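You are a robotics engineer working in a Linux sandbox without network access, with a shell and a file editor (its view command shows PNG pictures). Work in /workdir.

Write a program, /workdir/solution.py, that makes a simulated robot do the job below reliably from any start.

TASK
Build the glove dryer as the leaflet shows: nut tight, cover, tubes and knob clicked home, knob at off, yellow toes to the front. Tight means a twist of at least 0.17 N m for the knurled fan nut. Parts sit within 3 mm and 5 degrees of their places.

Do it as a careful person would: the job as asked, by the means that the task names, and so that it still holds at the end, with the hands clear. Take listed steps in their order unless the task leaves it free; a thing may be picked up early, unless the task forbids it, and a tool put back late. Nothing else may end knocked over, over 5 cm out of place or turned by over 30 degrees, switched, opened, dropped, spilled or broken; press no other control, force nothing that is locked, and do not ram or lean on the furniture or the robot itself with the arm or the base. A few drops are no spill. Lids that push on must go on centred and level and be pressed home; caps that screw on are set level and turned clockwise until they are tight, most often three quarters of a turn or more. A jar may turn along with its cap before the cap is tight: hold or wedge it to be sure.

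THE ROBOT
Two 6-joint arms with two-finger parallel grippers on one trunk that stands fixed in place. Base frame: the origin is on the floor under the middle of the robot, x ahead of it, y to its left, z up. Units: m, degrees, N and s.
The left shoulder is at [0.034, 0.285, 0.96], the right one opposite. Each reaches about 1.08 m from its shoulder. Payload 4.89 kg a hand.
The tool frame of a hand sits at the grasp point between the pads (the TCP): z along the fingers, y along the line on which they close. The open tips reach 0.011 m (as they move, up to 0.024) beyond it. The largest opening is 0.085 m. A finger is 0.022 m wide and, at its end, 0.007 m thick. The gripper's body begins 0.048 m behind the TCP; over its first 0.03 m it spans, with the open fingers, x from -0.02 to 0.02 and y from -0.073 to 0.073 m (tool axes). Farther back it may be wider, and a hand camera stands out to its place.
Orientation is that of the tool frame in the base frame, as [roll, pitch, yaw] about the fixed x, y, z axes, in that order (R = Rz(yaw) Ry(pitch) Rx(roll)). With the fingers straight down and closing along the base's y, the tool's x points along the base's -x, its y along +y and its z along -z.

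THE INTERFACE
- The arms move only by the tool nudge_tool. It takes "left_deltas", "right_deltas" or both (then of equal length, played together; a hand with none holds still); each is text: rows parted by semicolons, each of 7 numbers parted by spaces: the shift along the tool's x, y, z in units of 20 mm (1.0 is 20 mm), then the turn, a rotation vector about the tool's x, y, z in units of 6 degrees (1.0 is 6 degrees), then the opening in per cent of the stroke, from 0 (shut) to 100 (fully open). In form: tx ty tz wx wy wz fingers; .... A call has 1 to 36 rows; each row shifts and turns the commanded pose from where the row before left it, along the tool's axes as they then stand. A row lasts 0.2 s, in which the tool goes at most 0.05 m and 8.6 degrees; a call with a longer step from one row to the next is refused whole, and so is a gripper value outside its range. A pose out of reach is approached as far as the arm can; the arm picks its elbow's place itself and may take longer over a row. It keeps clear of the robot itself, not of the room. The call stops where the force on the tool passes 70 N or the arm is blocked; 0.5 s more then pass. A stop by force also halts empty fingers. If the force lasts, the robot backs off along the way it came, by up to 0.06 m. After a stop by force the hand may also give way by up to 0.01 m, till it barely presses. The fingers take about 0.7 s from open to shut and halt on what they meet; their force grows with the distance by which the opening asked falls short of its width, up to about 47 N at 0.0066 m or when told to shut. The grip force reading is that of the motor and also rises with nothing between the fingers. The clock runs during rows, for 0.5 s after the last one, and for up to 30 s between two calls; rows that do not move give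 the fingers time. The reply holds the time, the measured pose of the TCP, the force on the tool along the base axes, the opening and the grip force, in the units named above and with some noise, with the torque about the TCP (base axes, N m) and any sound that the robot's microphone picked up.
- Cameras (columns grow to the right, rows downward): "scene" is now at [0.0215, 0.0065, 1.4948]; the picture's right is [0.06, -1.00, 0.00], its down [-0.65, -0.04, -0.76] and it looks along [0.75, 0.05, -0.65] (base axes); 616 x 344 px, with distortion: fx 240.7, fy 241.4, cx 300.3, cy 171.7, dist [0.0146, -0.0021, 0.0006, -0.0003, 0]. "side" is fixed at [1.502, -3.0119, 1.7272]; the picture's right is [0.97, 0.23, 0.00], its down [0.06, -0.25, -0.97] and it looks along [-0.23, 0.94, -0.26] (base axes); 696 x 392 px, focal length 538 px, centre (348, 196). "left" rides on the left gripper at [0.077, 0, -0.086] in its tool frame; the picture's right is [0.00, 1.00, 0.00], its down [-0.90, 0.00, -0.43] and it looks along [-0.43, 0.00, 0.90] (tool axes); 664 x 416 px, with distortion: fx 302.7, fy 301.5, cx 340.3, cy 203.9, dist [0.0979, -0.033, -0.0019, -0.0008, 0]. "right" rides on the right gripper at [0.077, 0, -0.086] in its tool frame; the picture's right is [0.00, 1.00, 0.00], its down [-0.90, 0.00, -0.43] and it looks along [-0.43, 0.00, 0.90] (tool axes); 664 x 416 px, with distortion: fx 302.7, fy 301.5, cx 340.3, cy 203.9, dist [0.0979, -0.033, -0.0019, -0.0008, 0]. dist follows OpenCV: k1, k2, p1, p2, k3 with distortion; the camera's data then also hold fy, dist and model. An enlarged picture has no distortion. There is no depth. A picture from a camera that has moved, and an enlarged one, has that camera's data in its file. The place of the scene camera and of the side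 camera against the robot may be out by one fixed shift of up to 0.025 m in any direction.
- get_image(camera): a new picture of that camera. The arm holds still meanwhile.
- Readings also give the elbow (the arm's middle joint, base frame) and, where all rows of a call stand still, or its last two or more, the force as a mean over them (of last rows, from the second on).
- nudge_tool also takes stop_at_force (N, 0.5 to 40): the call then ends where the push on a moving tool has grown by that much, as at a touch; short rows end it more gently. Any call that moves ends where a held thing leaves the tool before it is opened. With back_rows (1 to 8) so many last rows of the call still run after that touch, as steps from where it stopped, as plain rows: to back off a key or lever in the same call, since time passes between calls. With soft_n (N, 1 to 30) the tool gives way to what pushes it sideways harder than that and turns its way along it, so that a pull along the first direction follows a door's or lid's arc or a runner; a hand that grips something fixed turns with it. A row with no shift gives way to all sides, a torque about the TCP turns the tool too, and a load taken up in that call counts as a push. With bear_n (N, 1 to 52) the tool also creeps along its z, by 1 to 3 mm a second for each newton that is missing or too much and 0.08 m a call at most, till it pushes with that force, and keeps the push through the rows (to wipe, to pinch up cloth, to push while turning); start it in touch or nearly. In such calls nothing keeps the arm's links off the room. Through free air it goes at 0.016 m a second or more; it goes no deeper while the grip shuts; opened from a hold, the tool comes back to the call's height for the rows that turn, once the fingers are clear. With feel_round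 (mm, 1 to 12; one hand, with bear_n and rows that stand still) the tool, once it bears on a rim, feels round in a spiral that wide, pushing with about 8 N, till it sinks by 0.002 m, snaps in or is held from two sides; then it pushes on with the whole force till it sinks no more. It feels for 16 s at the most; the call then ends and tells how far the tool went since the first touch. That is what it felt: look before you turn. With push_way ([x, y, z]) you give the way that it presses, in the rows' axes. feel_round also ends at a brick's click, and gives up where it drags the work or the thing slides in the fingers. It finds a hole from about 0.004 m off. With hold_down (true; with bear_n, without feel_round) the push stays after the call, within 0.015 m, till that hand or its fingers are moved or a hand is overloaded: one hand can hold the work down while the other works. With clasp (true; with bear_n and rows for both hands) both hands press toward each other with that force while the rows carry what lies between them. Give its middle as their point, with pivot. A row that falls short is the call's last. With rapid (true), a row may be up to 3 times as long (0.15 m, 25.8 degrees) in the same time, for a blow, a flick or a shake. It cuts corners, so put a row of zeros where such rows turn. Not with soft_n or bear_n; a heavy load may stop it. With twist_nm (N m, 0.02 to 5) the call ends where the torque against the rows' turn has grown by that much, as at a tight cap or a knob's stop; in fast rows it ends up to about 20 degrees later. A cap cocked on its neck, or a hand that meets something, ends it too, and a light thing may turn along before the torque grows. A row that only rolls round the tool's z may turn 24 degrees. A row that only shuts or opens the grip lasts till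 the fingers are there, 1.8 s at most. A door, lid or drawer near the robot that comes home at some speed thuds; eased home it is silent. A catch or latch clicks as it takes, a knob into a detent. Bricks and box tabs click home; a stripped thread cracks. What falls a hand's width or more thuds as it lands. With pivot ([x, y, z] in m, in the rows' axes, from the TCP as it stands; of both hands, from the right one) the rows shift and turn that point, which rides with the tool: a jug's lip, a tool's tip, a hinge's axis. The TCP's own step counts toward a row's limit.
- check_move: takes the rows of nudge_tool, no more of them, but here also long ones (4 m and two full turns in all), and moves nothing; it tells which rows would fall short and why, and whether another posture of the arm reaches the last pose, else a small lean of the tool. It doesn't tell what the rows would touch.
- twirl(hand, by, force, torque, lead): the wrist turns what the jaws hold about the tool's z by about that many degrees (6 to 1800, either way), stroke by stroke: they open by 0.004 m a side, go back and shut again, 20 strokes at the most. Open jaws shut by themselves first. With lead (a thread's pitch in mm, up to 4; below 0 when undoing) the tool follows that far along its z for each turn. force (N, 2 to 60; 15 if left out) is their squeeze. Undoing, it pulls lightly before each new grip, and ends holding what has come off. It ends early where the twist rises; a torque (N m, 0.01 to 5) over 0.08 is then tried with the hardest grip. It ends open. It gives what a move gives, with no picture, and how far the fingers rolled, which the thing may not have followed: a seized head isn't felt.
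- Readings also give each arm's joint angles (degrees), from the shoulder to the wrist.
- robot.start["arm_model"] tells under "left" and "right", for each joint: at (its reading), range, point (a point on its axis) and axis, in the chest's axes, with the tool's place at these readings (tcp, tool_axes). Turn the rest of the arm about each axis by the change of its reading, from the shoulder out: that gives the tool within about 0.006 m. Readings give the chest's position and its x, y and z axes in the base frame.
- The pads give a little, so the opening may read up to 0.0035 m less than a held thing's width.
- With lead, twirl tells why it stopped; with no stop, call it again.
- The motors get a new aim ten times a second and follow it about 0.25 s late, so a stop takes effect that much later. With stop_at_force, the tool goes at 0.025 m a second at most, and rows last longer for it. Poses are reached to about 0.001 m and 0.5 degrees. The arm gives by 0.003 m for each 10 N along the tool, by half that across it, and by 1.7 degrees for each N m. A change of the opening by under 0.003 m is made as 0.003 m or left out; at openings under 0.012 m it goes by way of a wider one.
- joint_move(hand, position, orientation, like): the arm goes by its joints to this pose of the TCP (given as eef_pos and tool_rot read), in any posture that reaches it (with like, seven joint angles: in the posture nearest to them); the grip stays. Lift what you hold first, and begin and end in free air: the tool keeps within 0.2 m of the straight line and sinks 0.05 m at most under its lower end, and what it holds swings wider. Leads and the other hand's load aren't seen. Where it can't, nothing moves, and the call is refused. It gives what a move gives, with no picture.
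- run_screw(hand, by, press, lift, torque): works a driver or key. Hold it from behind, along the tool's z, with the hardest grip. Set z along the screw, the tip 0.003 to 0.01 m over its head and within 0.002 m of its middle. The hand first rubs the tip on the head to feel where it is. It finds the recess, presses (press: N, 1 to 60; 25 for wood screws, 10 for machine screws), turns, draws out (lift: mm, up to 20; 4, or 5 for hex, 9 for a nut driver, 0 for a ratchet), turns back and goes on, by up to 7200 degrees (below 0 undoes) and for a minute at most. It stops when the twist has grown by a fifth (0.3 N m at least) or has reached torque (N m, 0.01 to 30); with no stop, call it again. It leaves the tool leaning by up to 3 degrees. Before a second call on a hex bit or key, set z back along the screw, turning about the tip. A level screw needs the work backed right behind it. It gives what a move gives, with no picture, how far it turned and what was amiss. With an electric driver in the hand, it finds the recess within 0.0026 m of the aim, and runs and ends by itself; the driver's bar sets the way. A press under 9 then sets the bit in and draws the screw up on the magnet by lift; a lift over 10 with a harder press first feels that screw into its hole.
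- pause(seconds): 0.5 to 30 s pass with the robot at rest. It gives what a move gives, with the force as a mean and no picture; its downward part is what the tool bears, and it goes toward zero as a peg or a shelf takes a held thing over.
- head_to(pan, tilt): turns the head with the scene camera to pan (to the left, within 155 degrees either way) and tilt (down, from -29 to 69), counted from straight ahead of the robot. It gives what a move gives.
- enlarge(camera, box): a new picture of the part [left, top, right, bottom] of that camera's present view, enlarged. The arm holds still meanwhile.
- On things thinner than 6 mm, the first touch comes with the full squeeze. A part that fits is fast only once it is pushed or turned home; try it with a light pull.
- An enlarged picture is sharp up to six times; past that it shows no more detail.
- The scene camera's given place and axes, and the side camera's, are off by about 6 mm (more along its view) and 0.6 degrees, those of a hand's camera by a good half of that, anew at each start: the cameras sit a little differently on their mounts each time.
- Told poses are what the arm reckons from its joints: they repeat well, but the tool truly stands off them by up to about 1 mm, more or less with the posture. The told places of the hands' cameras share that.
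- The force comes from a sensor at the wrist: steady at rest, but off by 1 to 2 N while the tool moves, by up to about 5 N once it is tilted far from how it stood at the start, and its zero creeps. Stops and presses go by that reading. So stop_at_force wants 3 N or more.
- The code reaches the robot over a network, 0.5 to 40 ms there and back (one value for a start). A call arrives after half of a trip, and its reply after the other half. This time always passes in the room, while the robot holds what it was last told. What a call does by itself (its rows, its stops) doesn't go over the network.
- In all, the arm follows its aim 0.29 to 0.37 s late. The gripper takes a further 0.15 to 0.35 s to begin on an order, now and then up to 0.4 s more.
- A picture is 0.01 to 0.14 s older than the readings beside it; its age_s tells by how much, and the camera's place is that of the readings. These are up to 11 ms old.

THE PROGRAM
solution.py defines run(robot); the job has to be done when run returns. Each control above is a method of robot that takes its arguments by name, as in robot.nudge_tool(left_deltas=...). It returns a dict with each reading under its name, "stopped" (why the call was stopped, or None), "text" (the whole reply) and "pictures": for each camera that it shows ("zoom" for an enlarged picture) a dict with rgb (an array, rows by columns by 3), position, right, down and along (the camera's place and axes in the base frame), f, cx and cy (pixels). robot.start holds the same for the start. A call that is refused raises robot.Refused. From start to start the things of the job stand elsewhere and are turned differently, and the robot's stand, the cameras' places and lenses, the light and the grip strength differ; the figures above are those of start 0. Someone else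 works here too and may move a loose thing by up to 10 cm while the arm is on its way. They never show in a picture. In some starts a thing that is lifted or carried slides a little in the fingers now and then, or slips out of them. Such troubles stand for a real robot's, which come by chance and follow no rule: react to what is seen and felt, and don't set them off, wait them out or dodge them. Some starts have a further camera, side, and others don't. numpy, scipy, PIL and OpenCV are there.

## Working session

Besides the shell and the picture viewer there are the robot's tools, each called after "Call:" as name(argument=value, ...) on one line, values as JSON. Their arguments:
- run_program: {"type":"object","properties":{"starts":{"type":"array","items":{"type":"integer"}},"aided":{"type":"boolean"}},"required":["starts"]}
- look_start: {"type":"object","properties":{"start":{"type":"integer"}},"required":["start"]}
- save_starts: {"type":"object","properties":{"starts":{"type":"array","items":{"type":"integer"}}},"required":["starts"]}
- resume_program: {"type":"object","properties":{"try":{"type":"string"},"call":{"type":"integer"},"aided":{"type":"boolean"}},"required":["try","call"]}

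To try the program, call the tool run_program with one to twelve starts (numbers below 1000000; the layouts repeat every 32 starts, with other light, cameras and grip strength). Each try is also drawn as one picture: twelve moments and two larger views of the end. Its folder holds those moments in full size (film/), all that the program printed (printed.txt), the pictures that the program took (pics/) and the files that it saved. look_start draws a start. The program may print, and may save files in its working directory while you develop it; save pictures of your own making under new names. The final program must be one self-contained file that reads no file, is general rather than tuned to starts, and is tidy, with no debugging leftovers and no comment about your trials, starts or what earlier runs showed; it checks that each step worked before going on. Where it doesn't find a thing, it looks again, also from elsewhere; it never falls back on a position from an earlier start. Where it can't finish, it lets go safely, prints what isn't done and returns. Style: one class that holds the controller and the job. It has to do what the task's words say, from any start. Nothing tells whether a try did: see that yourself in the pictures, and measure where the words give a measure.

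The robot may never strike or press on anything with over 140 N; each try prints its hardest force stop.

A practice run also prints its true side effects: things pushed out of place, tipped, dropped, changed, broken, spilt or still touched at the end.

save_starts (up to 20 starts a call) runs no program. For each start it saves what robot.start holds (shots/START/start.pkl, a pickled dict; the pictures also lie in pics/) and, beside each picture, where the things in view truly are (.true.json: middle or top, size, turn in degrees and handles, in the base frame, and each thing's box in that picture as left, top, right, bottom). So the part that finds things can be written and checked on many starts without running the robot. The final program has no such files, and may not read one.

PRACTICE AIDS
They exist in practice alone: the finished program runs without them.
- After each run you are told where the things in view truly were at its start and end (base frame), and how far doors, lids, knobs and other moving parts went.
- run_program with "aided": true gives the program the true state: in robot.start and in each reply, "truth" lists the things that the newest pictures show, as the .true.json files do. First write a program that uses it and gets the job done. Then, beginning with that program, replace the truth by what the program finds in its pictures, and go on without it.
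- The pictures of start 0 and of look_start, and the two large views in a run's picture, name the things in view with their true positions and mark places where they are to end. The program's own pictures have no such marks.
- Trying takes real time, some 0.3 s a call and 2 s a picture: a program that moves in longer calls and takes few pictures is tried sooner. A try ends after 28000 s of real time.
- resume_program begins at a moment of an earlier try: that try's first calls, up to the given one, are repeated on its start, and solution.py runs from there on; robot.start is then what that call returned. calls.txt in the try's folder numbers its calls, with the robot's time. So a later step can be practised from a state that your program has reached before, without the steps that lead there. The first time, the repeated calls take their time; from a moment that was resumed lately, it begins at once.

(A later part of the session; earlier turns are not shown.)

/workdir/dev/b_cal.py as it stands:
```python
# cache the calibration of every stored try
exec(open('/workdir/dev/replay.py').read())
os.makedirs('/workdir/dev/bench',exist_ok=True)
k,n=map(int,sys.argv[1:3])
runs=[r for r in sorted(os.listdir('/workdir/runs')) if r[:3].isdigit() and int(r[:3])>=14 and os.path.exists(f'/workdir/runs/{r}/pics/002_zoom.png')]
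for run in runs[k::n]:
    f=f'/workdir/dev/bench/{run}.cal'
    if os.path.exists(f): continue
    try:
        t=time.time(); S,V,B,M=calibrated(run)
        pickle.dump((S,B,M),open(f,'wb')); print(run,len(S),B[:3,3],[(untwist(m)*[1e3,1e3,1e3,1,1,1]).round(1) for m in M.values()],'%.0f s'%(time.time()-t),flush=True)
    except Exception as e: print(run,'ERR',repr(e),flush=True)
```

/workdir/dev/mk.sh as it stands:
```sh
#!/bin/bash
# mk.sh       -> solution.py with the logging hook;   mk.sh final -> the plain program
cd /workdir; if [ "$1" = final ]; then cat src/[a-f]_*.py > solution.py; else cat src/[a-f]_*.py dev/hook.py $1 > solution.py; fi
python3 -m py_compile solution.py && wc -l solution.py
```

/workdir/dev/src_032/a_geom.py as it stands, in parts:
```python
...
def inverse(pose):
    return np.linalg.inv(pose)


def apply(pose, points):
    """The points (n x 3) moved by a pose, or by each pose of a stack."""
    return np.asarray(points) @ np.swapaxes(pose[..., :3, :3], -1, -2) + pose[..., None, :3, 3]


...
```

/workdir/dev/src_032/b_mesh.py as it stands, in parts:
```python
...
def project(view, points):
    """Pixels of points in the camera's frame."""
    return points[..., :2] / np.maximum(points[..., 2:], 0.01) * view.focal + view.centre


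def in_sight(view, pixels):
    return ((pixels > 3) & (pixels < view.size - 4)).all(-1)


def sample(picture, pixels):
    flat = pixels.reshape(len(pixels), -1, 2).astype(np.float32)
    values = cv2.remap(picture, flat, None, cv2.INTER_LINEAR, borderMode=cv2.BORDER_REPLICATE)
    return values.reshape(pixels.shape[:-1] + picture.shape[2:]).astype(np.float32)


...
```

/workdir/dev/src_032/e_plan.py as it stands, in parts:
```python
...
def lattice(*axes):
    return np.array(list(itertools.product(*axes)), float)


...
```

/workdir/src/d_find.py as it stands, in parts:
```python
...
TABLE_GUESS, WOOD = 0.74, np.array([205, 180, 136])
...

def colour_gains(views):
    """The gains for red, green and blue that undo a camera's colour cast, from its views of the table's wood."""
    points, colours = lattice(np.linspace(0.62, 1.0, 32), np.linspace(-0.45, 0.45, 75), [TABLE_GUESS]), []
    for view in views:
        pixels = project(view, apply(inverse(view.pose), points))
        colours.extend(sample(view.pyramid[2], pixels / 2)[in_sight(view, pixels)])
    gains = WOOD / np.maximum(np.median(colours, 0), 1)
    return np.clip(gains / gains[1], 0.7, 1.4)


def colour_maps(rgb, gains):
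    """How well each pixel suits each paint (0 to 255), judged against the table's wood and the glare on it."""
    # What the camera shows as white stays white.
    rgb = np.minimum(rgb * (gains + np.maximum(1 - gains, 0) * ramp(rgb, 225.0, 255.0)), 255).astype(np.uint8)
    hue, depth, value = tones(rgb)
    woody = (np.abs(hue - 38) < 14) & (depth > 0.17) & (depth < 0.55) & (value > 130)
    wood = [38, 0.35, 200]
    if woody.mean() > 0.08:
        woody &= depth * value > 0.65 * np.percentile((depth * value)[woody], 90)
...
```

```bash
cd /workdir && python3 - <<'EOF'
import re
p='src/d_find.py'; s=open(p).read()
old=s[s.index('def colour_gains'):s.index('def colour_maps')]
new='''def colour_gains(views):
    """The gains for red, green and blue that bring a camera's colour cast within bounds, from its views of the wood."""
    points, colours = lattice(np.linspace(0.62, 1.0, 32), np.linspace(-0.45, 0.45, 75), [TABLE_GUESS]), []
    for view in views:
        pixels = project(view, apply(inverse(view.pose), points))
        colours.extend(sample(view.pyramid[2], pixels / 2)[in_sight(view, pixels)])
    cast = np.log(np.maximum(np.median(colours, 0), 1) / WOOD)
    cast = np.clip(cast - cast[1], -0.45, 0.45)
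    return np.exp(np.clip(cast, -0.08, 0.08) - cast)


'''
open(p,'w').write(s.replace(old,new))
EOF
awk 'length>120 {print FILENAME": "FNR}' src/*.py
sed -i 's/int(r\[:3\])>=14 and/int(r[:3])>=14 and (not os.environ.get("ONLY") or r in os.environ["ONLY"].split()) and/' dev/b_cal.py
export ONLY="032_start2012 029_start3122 029_start3026 031_start3031 031_start3058 031_start3314 031_start3154"; python3 dev/b_cal.py 0 2 & python3 dev/b_cal.py 1 2; wait; ls shots | tr '\n' ' ' | head -c 600; grep -n "def truth" -A12 dev/vis.py
```

```text
029_start3122 2 [ 0.8678 -0.1836  0.74  ] [array([-1.1,  0. , -2.2,  0.4,  0.1, -0.4]), array([-1.2,  0.5, -0.5, -0. ,  0.1,  0.1])] 6 s
029_start3026 2 [ 0.8676 -0.1835  0.7396] [array([-4.3,  3.7, -5.3, -0. ,  0. , -0.1]), array([-1.1,  3.4, -0.7, -0.1,  0.4, -0.1])] 6 s
031_start3058 2 [ 0.8677 -0.1831  0.7395] [array([-3.6,  3.7,  6.2,  0.4,  0.1,  0.4]), array([ 1. , -2.8, -5.5,  0.4,  0. ,  0.1])] 5 s
031_start3031 3 [ 0.8699 -0.1762  0.7392] [array([-6.4,  3.1, -1.9, -0.1,  0.4, -0.1]), array([ 3.2,  3.6,  7.2,  0. , -0.3,  0. ])] 5 s
031_start3314 2 [ 0.868  -0.1831  0.7399] [array([-2.2,  1.8,  4.3, -0.2,  0.5,  0.6]), array([-0.2,  2.3, -1.8,  0.2, -0.1, -0.2])] 5 s
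031_start3154 2 [ 0.8672 -0.184   0.7398] [array([ 0.1, -2.3, -1. ,  0.3, -0. ,  0.3]), array([ 0.4,  1.5,  3.8, -0. , -0.4,  0.4])] 5 s
032_start2012 33 [ 0.8558 -0.1924  0.7389] [array([2.2, 1.5, 6.1, 0. , 0.2, 0.3]), array([-0.9,  3.3, -1.3,  0. ,  0.1, -0.1])] 4 s
0 1 10 11 12 13 14 15 16 17 18 19 2 20 21 22 23 24 25 26 27 28 29 3 30 31 4 5 6 7 8 9 29:def truth(s):
30-    th={}
31-    for f in glob.glob(f'/workdir/shots/{s%32}/pics/*.true.json'):
32-        for t in json.load(open(f))['things']: th[(t['name'],tuple(t['centre']))]=t
33-    return list(th.values())
34-NAMES={'glove dryer base':BASE,'fan':FAN,'knurled fan nut':NUT,'air filter':FILTER,'fan cover':COVER,'timer knob':KNOB,'scent cartridge':CARTRIDGE,'seal collar':COLLAR,'short air tube':SHORT_TUBE,'long air tube':LONG_TUBE,'glove nozzle':GLOVE,'boot nozzle':BOOT}
35-WANTED=[s.kind for st in leaflet_steps() for s in st]
36-K={k.name:k for k in WANTED}
37-def rv(run,n):
38-    p=pickle.load(open(f'/workdir/runs/{run}/v/{n:03d}.pkl','rb')); p['rgb']=cv2.imdecode(p['jpg'],1)
39-    v=mkview(p); v.p=p; v.n=n
40-    if p['mounts']: v.pose=v.told@p['mounts'][v.hand]
41-    return v
```

```bash
cd /workdir && export ONLY="2012 190 1291 170 3026 3031 146 1375 1340 3058 3122 136 144 3314 3154 1320"; python3 dev/b_find.py wz 0 2 & python3 dev/b_find.py wz 1 2; wait; python3 dev/b_sum.py wz
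```

```text
===== wz 16 cpu 17.7
MISS []
WRONG ['1340 collar 0.38 (1.10 0.33)', '2012 collar 0.40 (1.10 0.33)']
fan          med 0.81 low: 0.70[190 t1.0 s1.00] 0.71[144 t1.0 s0.98] 0.77[1291 t1.0 s0.98] 0.78[170 t1.0 s1.00] | false: 0.18[144 0.78 -0.55] 0.15[1320 1.06 0.25] 0.14[2012 1.03 -0.15]
filter       med 0.69 low: 0.32[2012 t1.0 s0.62] 0.41[144 t1.0 s0.76] 0.49[1340 t1.0 s0.83] 0.51[3314 t1.0 s0.98] | false: 0.23[3122 0.76 -0.65] 0.21[146 0.76 -0.65] 0.21[144 0.76 -0.65]
cartridge    med 0.60 low: 0.39[170 t1.0 s1.00] 0.47[1340 t1.0 s1.00] 0.52[2012 t1.0 s1.00] 0.54[136 t1.0 s1.00] | false: 
collar       med 0.64 low: 0.40[144 t1.0 s0.81] 0.44[190 t1.0 s0.85] 0.45[144 t1.0 s0.85] 0.45[144 t1.0 s0.86] | false: 0.16[144 0.93 -0.54] 0.16[190 0.93 -0.53] 0.15[1291 0.93 -0.53]
boot nozzle  med 0.65 low: 0.39[2012 t1.0 s0.84] 0.45[1340 t1.0 s0.91] 0.53[144 t1.0 s0.96] 0.54[3122 t1.0 s0.85] | false: 
glove nozzle med 0.62 low: 0.51[144 t1.0 s1.00] 0.52[190 t1.0 s1.00] 0.54[144 t1.0 s1.00] 0.55[170 t1.0 s1.00] | false: 0.17[3122 0.86 -0.65] 0.15[144 0.82 -0.64] 0.15[1375 0.87 -0.55]
fan nut      med 0.65 low: 0.54[1340 t1.0 s0.99] 0.57[190 t1.0 s0.98] 0.58[3122 t1.0 s0.78] 0.62[170 t1.0 s0.99] | false: 0.36[3122 0.75 -0.66] 0.34[144 0.75 -0.68] 0.29[3031 0.75 -0.68]
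cover        med 0.57 low: 0.52[170 t1.0 s0.94] 0.55[190 t1.0 s0.97] 0.55[144 t1.0 s0.97] 0.56[3122 t1.0 s1.00] | false: 0.08[190 1.12 0.14] 0.08[136 1.11 0.09] 0.07[170 1.13 0.15]
knob         med 0.62 low: 0.45[144 t1.0 s0.96] 0.54[1340 t1.0 s0.99] 0.54[190 t1.0 s1.00] 0.58[3026 t1.0 s1.00] | false: 0.18[3026 0.88 -0.68] 0.14[1340 0.78 -0.71] 0.14[1291 0.78 -0.69]
long tube    med 0.53 low: 0.40[1340 t1.0 s0.97] 0.41[170 t1.0 s0.99] 0.42[3122 t1.0 s0.90] 0.43[3026 t1.0 s1.00] | false: 0.27[136 1.08 0.20] 0.25[3026 1.10 0.24] 0.25[146 1.10 0.23]
short tube   med 0.58 low: 0.44[170 t0.9 s1.00] 0.47[1340 t1.0 s0.97] 0.51[170 t0.9 s1.00] 0.51[190 t0.9 s1.00] | false: 0.21[1291 1.09 0.29] 0.20[1375 1.14 0.37] 0.19[3154 0.78 -0.71]
```

```bash
cd /workdir && sed -n 110,520p src/d_find.py
```

```text
                suits.setdefault(paint, []).extend(sample(view.colours[paint], pixels / 2) / 255)
    return np.mean([np.mean(values) for values in suits.values()]) if suits else 0.0


def locate(mesh, pose, views, spread, steps, hiding=(), frame=None, count=160):
    """Refine a mesh's pose. spread is its doubt along and about the frame's axes (mm, degrees) and in size (%)."""
    centre = shift(*mesh.centre)
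    frame = shift(*(pose @ centre)[:3, 3]) if frame is None else frame

    def pose_at(values):
        return frame @ twist(values) @ inverse(frame) @ pose

    def sighting(view):
        seen_from = inverse(view.pose)
        return Record(mesh=mesh, view=view, screens=screens_in(view, hiding), place=lambda values: (
            seen_from @ pose_at(values) @ centre @ np.diag([1 + values[6]] * 3 + [1]) @ inverse(centre)))

    sightings = [sighting(view) for view in views]
    result = fit(sightings, np.maximum(spread, 0.01) * [MM, MM, MM, 1, 1, 1, 0.01], steps, count)
    result.pose = pose_at(result.values)
    result.match = paint_match(mesh, result.pose, sightings)
    result.score = result.support * (0.3 + 0.7 * result.match)
    return result


def turn_to_mark(pose, views):
    """The knob's pose turned so that its red mark lies where the pictures show it."""
    poses = pose @ turn("z", np.arange(0, 360, 6))
    mark = np.array([(0, along, 16) for along in (5, 7, 9, 11)]) * MM
    redness = sum(sample(view.colours["red"], project(view, apply(inverse(view.pose) @ poses, mark)) / 2).sum(1)
                  for view in views)
    return poses[np.argmax(redness + np.roll(redness, 1) + np.roll(redness, -1))] if redness.max() > 200 else pose


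def trim_to_mark(pose, view, hiding):
    """The knob's pose turned so that its mark runs as it does in a much enlarged view."""
    result = locate(KNOB_MARK, pose, [view], [0.7, 0.7, 0, 0, 0, 4, 3], (8, 4, 4, 2, 2), hiding)
    return pose @ turn("z", result.values[5]) if result.score > 0.5 and result.seen > 30 else pose


def best_views(views, mesh, pose, count):
    """The views that show most of a mesh, and show it largest."""
    def worth(view):
        points = apply(inverse(view.pose) @ pose, mesh.corners[::7])
        share = in_sight(view, project(view, points)).mean()
        return (share > 0.3) * share ** 2 * view.focal / norm(points).mean()

    return [view for view in sorted(views, key=worth, reverse=True)[:count] if worth(view) > 0]


def seen_from_above(view, paint, height):
    """A colour map laid on the grid at that height, and which cells the picture covers."""
    grid = inverse(view.pose) @ shift(*GRID_CORNER, height)
    lens = np.array([[view.focal, 0, view.centre[0]], [0, view.focal, view.centre[1]], [0, 0, 2]])
    warp = lens @ np.stack([grid[:3, 0] * CELL, grid[:3, 1] * CELL, grid[:3, 3]], -1)
    both = cv2.merge([search_map(view, paint), np.full_like(view.colours[paint], 255)])
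    laid = cv2.warpPerspective(both, warp, GRID_SIZE, flags=cv2.INTER_LINEAR | cv2.WARP_INVERSE_MAP)
    xs, ys = (np.arange(size, dtype=np.float32) for size in GRID_SIZE)
    ahead = (warp[2, 0] * xs + warp[2, 2]) + (warp[2, 1] * ys)[:, None] > 0
    return laid[..., 0] * ahead / np.float32(255), laid[..., 1] * ahead / np.float32(255)


def colour_layer(views, paint, height):
    """For each cell at that height, the share of the views that show this paint there."""
    suits, seen = np.zeros((2, *GRID_SIZE[::-1]), np.float32)
    for view in views:
        more_suits, more_seen = seen_from_above(view, paint, height)
        suits += more_suits
        seen += more_seen
    return suits / (seen + 0.4)


def likely_poses(part_kind, rest, top, count):
    """Poses on a level top at which the part's surface has its colour and the air round it has not."""
    mesh = part_kind.mesh
    corners = apply(rest.pose, mesh.corners)
    span = int((norm(corners[:, :2]).max() + 10 * MM) / CELL)
    heights = np.arange(LAYER / 2, corners[:, 2].max() + 10 * MM, LAYER)
    z, y, x = np.meshgrid(heights, *[np.arange(-span, span + 1) * CELL] * 2, indexing="ij")
    shown = np.isin(mesh.paints, (part_kind.colour, "brass")) & (mesh.normals @ rest.pose[2, :3] > -0.3)
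    points, normals = surface_points(mesh, np.flatnonzero(shown), 3000)
    yaws = np.arange(0, rest.period or 1, 15)
    scores = []
    for yaw in yaws:
        pose = turn("z", yaw) @ rest.pose
        cells = np.floor(apply(pose, points - 2 * MM * normals) / [CELL, CELL, LAYER] + [span + 0.5, span + 0.5, 0])
        weights = np.zeros(x.shape, np.float32)
        np.add.at(weights, tuple(np.maximum(cells.T[::-1], 0).astype(int)), 1 / len(points))
        around = np.abs(distance_to(lumps_at(pose, part_kind.lumps), np.stack([x, y, z], -1)) - 7 * MM) < 4 * MM
        weights -= around / around.sum()
        scores.append(sum(cv2.filter2D(top.layer(part_kind.colour, level), -1, kernel)
                          for level, kernel in enumerate(weights)))
    best, best_yaw = np.max(scores, 0) * top.free, yaws[np.argmax(scores, 0)]
    rows, columns = np.nonzero((best >= cv2.dilate(best, np.ones((9, 9)))) & (best > max(0.06, 0.35 * best.max())))
    return [shift(*GRID_CORNER + CELL * np.array([columns[k], rows[k]]), top.height)
            @ turn("z", best_yaw[rows[k], columns[k]]) @ rest.pose
            for k in np.argsort(-best[rows, columns])[:count]]


def level_top(views, height, paint, free=True):
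    """A level top of that paint, with the colours seen in the layers over it and the cells where a part may rest."""
    layer = functools.lru_cache(40)(lambda colour, level: colour_layer(views, colour, height + (level + 0.5) * LAYER))
    return Record(height=height, layer=layer, free=free, bare=colour_layer(views, paint, height))


def find_base(views, dryer):
    """The base, with what is built onto it so far, in the views of a survey; None if it is not seen."""
    rest, table = Record(pose=np.eye(4), period=180), level_top(views, TABLE_GUESS, "wood")
    fits = [locate(dryer, pose @ turn("z", yaw), best_views(views, BASE.mesh, pose, 10),
                   [10, 10, 3, 0, 0, 5, 0], (8, 8, 4, 4, 2, 2), count=300)
            for pose in likely_poses(BASE, rest, table, 1) for yaw in (0, 180)]
    best = max(fits, key=lambda result: result.support, default=None)
    return best if best and best.support > 0.25 else None


def calibrate(base_views, pad_views, base):
    """The base's pose, and how each hand's camera sits on its mount, from views of the base and the finger pads."""
    mounts = {hand: np.eye(4) for hand in HANDS}

    def base_at(values):
        return base @ twist(np.r_[values[:3], 0, 0, values[3]])

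    def mount_at(values, hand):
        return mounts[hand] @ twist(values[4 + 6 * HANDS.index(hand):][:6])

    def sighting(view, mesh, screens, pose_at):
        return Record(mesh=mesh, view=view, screens=screens,
                      place=lambda values: inverse(view.told @ mount_at(values, view.hand)) @ pose_at(values))

    of_base = [sighting(view, BASE.mesh, view.fingers, base_at) for view in base_views]
    of_pads = [sighting(view, finger_pads(view.opening), view.fingers[:0], lambda _, view=view: view.tool)
               for view in pad_views]
    for sightings, steps in ((of_base, (8, 4, 2, 2)), (of_base + of_pads, (4, 2, 2, 1, 1))):
        values = fit(sightings, [5 * MM] * 3 + [2] + ([3 * MM] * 3 + [0.4] * 3) * 2, steps, 400).values
        base, mounts = base_at(values), {hand: mount_at(values, hand) for hand in HANDS}
    return base, mounts


def cell_values(grid, points):
    """What a map of the table holds under these points."""
    columns, rows = np.moveaxis(np.rint((points[..., :2] - GRID_CORNER) / CELL).astype(int), -1, 0)
    return grid[np.clip(rows, 0, GRID_SIZE[1] - 1), np.clip(columns, 0, GRID_SIZE[0] - 1)]


def fence(points, margin):
    """Evenly spaced points on a line that runs round these flat points at that distance."""
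    ways = turn("z", np.arange(0, 361, 15))[:, :2, 0]
    posts = points[np.argmax(points @ ways.T, 0)] + margin * ways
    along = np.r_[0, np.cumsum(norm(np.diff(posts, axis=0)))]
    return np.stack([np.interp(np.linspace(0, along[-1], 60), along, posts[:, k]) for k in (0, 1)], -1)


def stands_out(part_kind, pose, views):
    """The share of what lies just outside a part's outline that has another colour than the part, or is brighter."""
    alike = [1.0]
    for view in views:
        corners = project(view, apply(inverse(view.pose) @ pose, part_kind.mesh.corners))
        pixels = fence(corners, 5)
        outside, inside = (sample(view.pyramid[2], line / 2).max(-1) + 10 for line in (pixels, fence(corners, -4)))
        suits = sample(search_map(view, part_kind.colour), pixels / 2) / 255 * ramp(outside / inside, 1.45, 1.2)
        alike.extend(suits[in_sight(view, pixels)])
    return 1 - np.mean(alike)


def loose(part_kind, pose, wobble=0, lift=0.014):
    """A loose part. wobble is the doubt about its lean (degrees), lift how far it has to rise to be free."""
    return Record(kind=part_kind, pose=pose, wobble=wobble, lift=lift, score=0.0)


def doubt_about(part):
    """The spread for locating a loose part near where it is believed to be."""
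    turns = part.kind.period or 10 < lean(part.pose) < 170
    return [3, 3, part.wobble / 2, part.wobble, part.wobble, 6 * bool(turns), 1.5]


def find_parts(views, places, dryer, known, doubted, anywhere):
    """A loose part for each of these places. Those known are looked for where they were.

    The others are looked for as parts are laid out on a table and at the places tried; with anywhere also
    fallen over, propped up or on the dryer's deck. A find counts for less where a close look or a grip has
    failed on such a part (doubted).
    """
    found, missing = [], [place.kind for place in places]

    def accept(candidates):
        candidates = list(candidates)
        for part, other in itertools.product(candidates, doubted):
            if part.kind is other.kind and norm(apply(part.pose - other.pose, [part.kind.mesh.centre])[0]) < 8 * MM:
                part.score *= 0.7
        for part in sorted(candidates, key=lambda part: -part.score * (1.15 if part.kind is LONG_TUBE else 1)):
            index = next((k for k, other in enumerate(missing) if other is part.kind), None)
            if part.score > 0.25 and index is not None and not any(overlap(part, other) for other in found):
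                found.append(part)
                del missing[index]

    accept(examine(part, views, dryer) for part in known)
    height = dryer.pose[2, 3]
    over_table, over_deck = (distance_to(dryer.lumps, grid_points(height + up * MM)) for up in (10, DECK + 10))
    tops = [level_top(views, height, "wood", over_table > 5 * MM)]
    if anywhere and missing:
        tops.append(level_top(views, height + DECK * MM, "green", (over_table < 0) & (over_deck > 3 * MM)))
    guesses, props = [], dryer.lumps + [entry for part in found for entry in lumps_at(part.pose, part.kind.lumps)]
    for part_kind in {entry.name: entry for entry in missing}.values():
        rests = part_kind.rests if anywhere or part_kind in (SHORT_TUBE, LONG_TUBE) else part_kind.rests[:1]
        for top, rest in itertools.product(tops, rests):
            for pose in likely_poses(part_kind, rest, top, 30):
                ground = cell_values(top.bare, fence(apply(pose, part_kind.mesh.corners)[:, :2], 12 * MM))
                trust = ramp(np.mean(ground > 0.2), 0.25, 0.65) if top is tops[0] else 0.9
                guesses.append((loose(part_kind, pose, rest.wobble), trust * (1 if rest is rests[0] else 0.95)))
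        if any(place.tried and place.kind is part_kind for place in places):
            guesses += [(loose(part_kind, dryer.pose @ place.pose @ shift(0, 0, up), 4, place.travel + 0.012), 0.95)
                        for place in places if place.kind is part_kind for up in (0, place.travel)]
        for rest in part_kind.propped if anywhere else ():
            guesses += [(loose(part_kind, pose, rest.wobble), 0.85)
                        for pose in likely_poses(part_kind, rest, tops[0], 30)
                        if distance_to(props, outer_points(part_kind, pose)).min() < 10 * MM]
    accept(examine(part, views, dryer, trust) for part, trust in guesses
           if trust > 0.4 and not any(overlap(part, other) for other in found))
    return found


def nearby(pose):
    """A pose and others round it, from which a fit may get past a shadow or a wrong edge."""
    ways = 8 * MM * turn("z", np.arange(0, 360, 60))[:, :2, 0]
    return [pose, *shift(*ways.T) @ pose]


def examine(part, views, dryer, trust=1.0):
    """A part fitted to a survey's views, near a pose at which it may rest. Out of reach, it counts for less."""
    part_kind, pose, mesh, hiding = part.kind, part.pose, part.kind.mesh, [(dryer.mesh, dryer.pose)]
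    views, starts = best_views(views, mesh, pose, 6), [pose]
    if part_kind is BOOT and not 10 < lean(pose) < 170:
        starts = pose @ turn("z", np.arange(0, 360, 30))
    elif mesh.centre[2] > 35 * MM and 45 < lean(pose) < 135 and stands_out(part_kind, pose, views) > 0.5:
        starts = pose @ shift(0, 0, np.arange(-24, 25, 12) * MM)
    spread = np.multiply(doubt_about(part), [1.3] * 6 + [0])
    result = max((locate(mesh, start, views, spread, (2, 2), hiding, count=80) for start in starts),
                 key=lambda result: result.score * stands_out(part_kind, result.pose, views))
    if part_kind.colour not in ("plain", "dark") and result.match > 0.3 and result.support < 0.7:
        result = max((locate(mesh, start, views, spread, (2, 2), hiding, count=80) for start in nearby(result.pose)),
                     key=lambda result: result.support * result.score)
    if result.match > 0.2:
        pose = turn_to_mark(result.pose, views) if part_kind is KNOB else result.pose
        result = locate(mesh, pose, views, doubt_about(part), (1, 1), hiding, count=80)
    found = loose(part_kind, result.pose, part.wobble, part.lift)
    lowest = apply(result.pose, mesh.corners)[:, 2].min() - dryer.pose[2, 3]
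    reach = min(norm((apply(result.pose, [mesh.centre])[0] - shoulder_of(hand))[:2]) for hand in HANDS)
    found.score = (result.score * trust * min(1.0, result.seen / 60) * ramp(lowest, -12 * MM, -5 * MM)
                   * ramp(stands_out(part_kind, result.pose, views), 0.2, 0.9) * (1 - 0.4 * ramp(reach, 1.1, 1.13)))
    return found


def best_fit(mesh, starts, views, spread, **options):
    return max((locate(mesh, start, views, spread, (2, 2, 1, 1), count=200, **options) for start in starts),
               key=lambda result: result.score)


def find_in_hand(part_kind, pose, view):
    """A held part, which may have slid or swung round between the pads."""
    mesh, pinch = part_kind.mesh_in_hand, view.tool @ shift(0, 0, 0.015)
    across = unit(np.cross(pinch[:3, 1], UP))
    frame = pinch.copy()
    frame[:3, :3] = np.stack([across, np.cross(UP, across), UP], -1)
    slides = shift(0, 0, -np.arange(0, min(0.04, 1.6 * mesh.centre[2]), 0.006)) @ pose
    best = best_fit(mesh, [pose], [view], [0.7, 0.5, 1.3, 0.3, 0.6, 0.3, 1.5], frame=frame)
    slid = best_fit(mesh, slides, [view], [0.7, 0.5, 3, 0.3, 2, 0.3, 3], frame=frame)
    change = inverse(frame) @ slid.pose @ inverse(pose) @ frame
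    if (change[2, 3] < -2.5 * MM or lean(change) > 4.5) and slid.score > max(best.score + 0.06, 0.35):
        best = slid
    if best.score < 0.4:
        swings = pinch @ turn("y", np.arange(-40, 41, 10)) @ inverse(pinch)
        starts = swings[:, None] @ np.concatenate([slides[::2], shift(0, 0, [0.006, 0.013]) @ pose])
        swung = best_fit(mesh, starts.reshape(-1, 4, 4), [view], [3, 0.5, 3, 0.3, 4, 0.3, 1], frame=frame)
        if swung.score > max(best.score + 0.12, 0.42):
            best = swung
    return best


def find_at_place(place, dryer, views, close_up):
    """A part at its place on the dryer, with how far it is beside and above it (m), leans and is turned (degrees)."""
    part_kind, pose, hiding = place.kind, dryer.pose @ place.pose, [(dryer.mesh, dryer.pose)]
    mesh, spread = part_kind.mesh, [0.8, 0.8, 3, 1, 1, 5 * bool(part_kind.period), 3]
    starts = pose @ shift(0, 0, np.arange(0, 0.001 if place.fast else place.travel + 0.004, 0.006))
    if part_kind is KNOB:
        starts = [turn_to_mark(start, views) for start in starts]
    best = best_fit(mesh, starts, views, spread, hiding=hiding)
    if close_up:
        best.pose = trim_to_mark(best.pose, close_up, hiding)
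    if part_kind in (GLOVE, BOOT) and best.score < 0.45:
        turned = pose @ turn("z", np.arange(15, part_kind.period, 15))
        best = best_fit(mesh, [best.pose, *turned], views, spread, hiding=hiding)
    if not place.fast and best.score < 0.55 and (best.pose - pose)[2, 3] > 5 * MM:
        ways = turn("z", np.arange(0, 360, 45))
        cocked = [pose @ ways @ shift(aside * MM, 0, place.travel - sunk * MM) @ turn("y", angle) @ inverse(ways)
                  for aside, sunk, angle in ((7, 0, 0), (3, 3, 15), (1, 5, 30))]
        other = best_fit(mesh, np.concatenate(cocked), views, [2, 2, 2, 6, 6, 0, 1], hiding=hiding)
        best = other if other.score > best.score + 0.08 else best
    miss = inverse(pose) @ best.pose
    offset = apply(miss, [mesh.centre])[0] - mesh.centre
    best.beside, best.above, best.leans = norm(offset[:2]), offset[2], lean(miss)
    best.turned = wrap(heading(miss[:3, 0]), part_kind.period) if part_kind in (KNOB, GLOVE, BOOT) else 0.0
    return best


def overlap(first, second):
    def reaches_into(part, other):
        core = (part.kind.mesh.corners + part.kind.mesh.centre) / 2
        return distance_to(lumps_at(other.pose, other.kind.lumps), apply(part.pose, core)).min() < 0

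    return reaches_into(first, second) or reaches_into(second, first)


def grid_points(height):
    rows, columns = np.indices(GRID_SIZE[::-1])
    return np.stack([*(GRID_CORNER + CELL * np.stack([columns, rows], -1)).transpose(2, 0, 1), 0 * rows + height], -1)


def distance_map(region):
    """The distance from each cell to a region of cells; below zero inside it."""
    inside, outside = (cv2.distanceTransform(cells.astype(np.uint8), cv2.DIST_L2, 5) for cells in (region, ~region))
    return np.clip((outside - inside) * CELL, -1, 1)


def largest_patch(cells):
    count, labels, facts, _ = cv2.connectedComponentsWithStats(cells.astype(np.uint8))
    return labels == 1 + np.argmax(facts[1:, cv2.CC_STAT_AREA]) if count > 1 else cells


def wide_patches(cells, width):
    return cv2.morphologyEx(cells.astype(np.uint8), cv2.MORPH_OPEN, np.ones((width, width))) > 0


def hull_of(cells):
    return cv2.fillConvexPoly(np.zeros(cells.shape, np.uint8), cv2.convexHull(np.argwhere(cells)[:, ::-1]), 1) > 0


def map_table(views, height, known, earlier):
    """Distances to the table's edge, to low things that are not among the known lumps, and to the leaflet.

    As a floor may look like the table, its top is only trusted between places where things have been seen to stand.
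    """
    wood, above = colour_layer(views, "wood", height), colour_layer(views, "wood", height + 0.04)
    gaps = distance_to(known, grid_points(height + 0.008))
    surely_top, maybe_top = (hull_of(largest_patch(wide_patches(cv2.blur(wood, (3, 3)) > share, 5)) | (gaps < -0.004))
                             for share in (0.7, 0.45))
    strange = gaps > 0.02
    ahead = grid_points(height)[..., 0]
    hidden = wide_patches(strange & (cv2.blur(wood, (5, 5)) < 0.3), 11)
    behind_work = maybe_top & (ahead > ahead[surely_top].mean() - 0.1)
    leaflet = hidden & (distance_map(largest_patch(wide_patches(hidden & behind_work, 7))) < 0.15)
    stood_on = hull_of((gaps < 0.012) | (earlier.stood_on if earlier else False))
    clutter = wide_patches(strange & maybe_top & (above < 0.25), 2)
    return Record(height=height, stood_on=stood_on, edge=distance_map(~(surely_top & stood_on)),
                  leaflet=distance_map(leaflet), clutter=distance_map(clutter))
```

```bash
cd /workdir && dev/mk.sh final && cp solution.py dev/cand_033.py && rm -rf dev/src_033 && cp -r src dev/src_033 && python3 -m pyflakes solution.py 2>/dev/null; grep -n "open(\|pickle\|truth" solution.py
```

```text
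2167 solution.py
```

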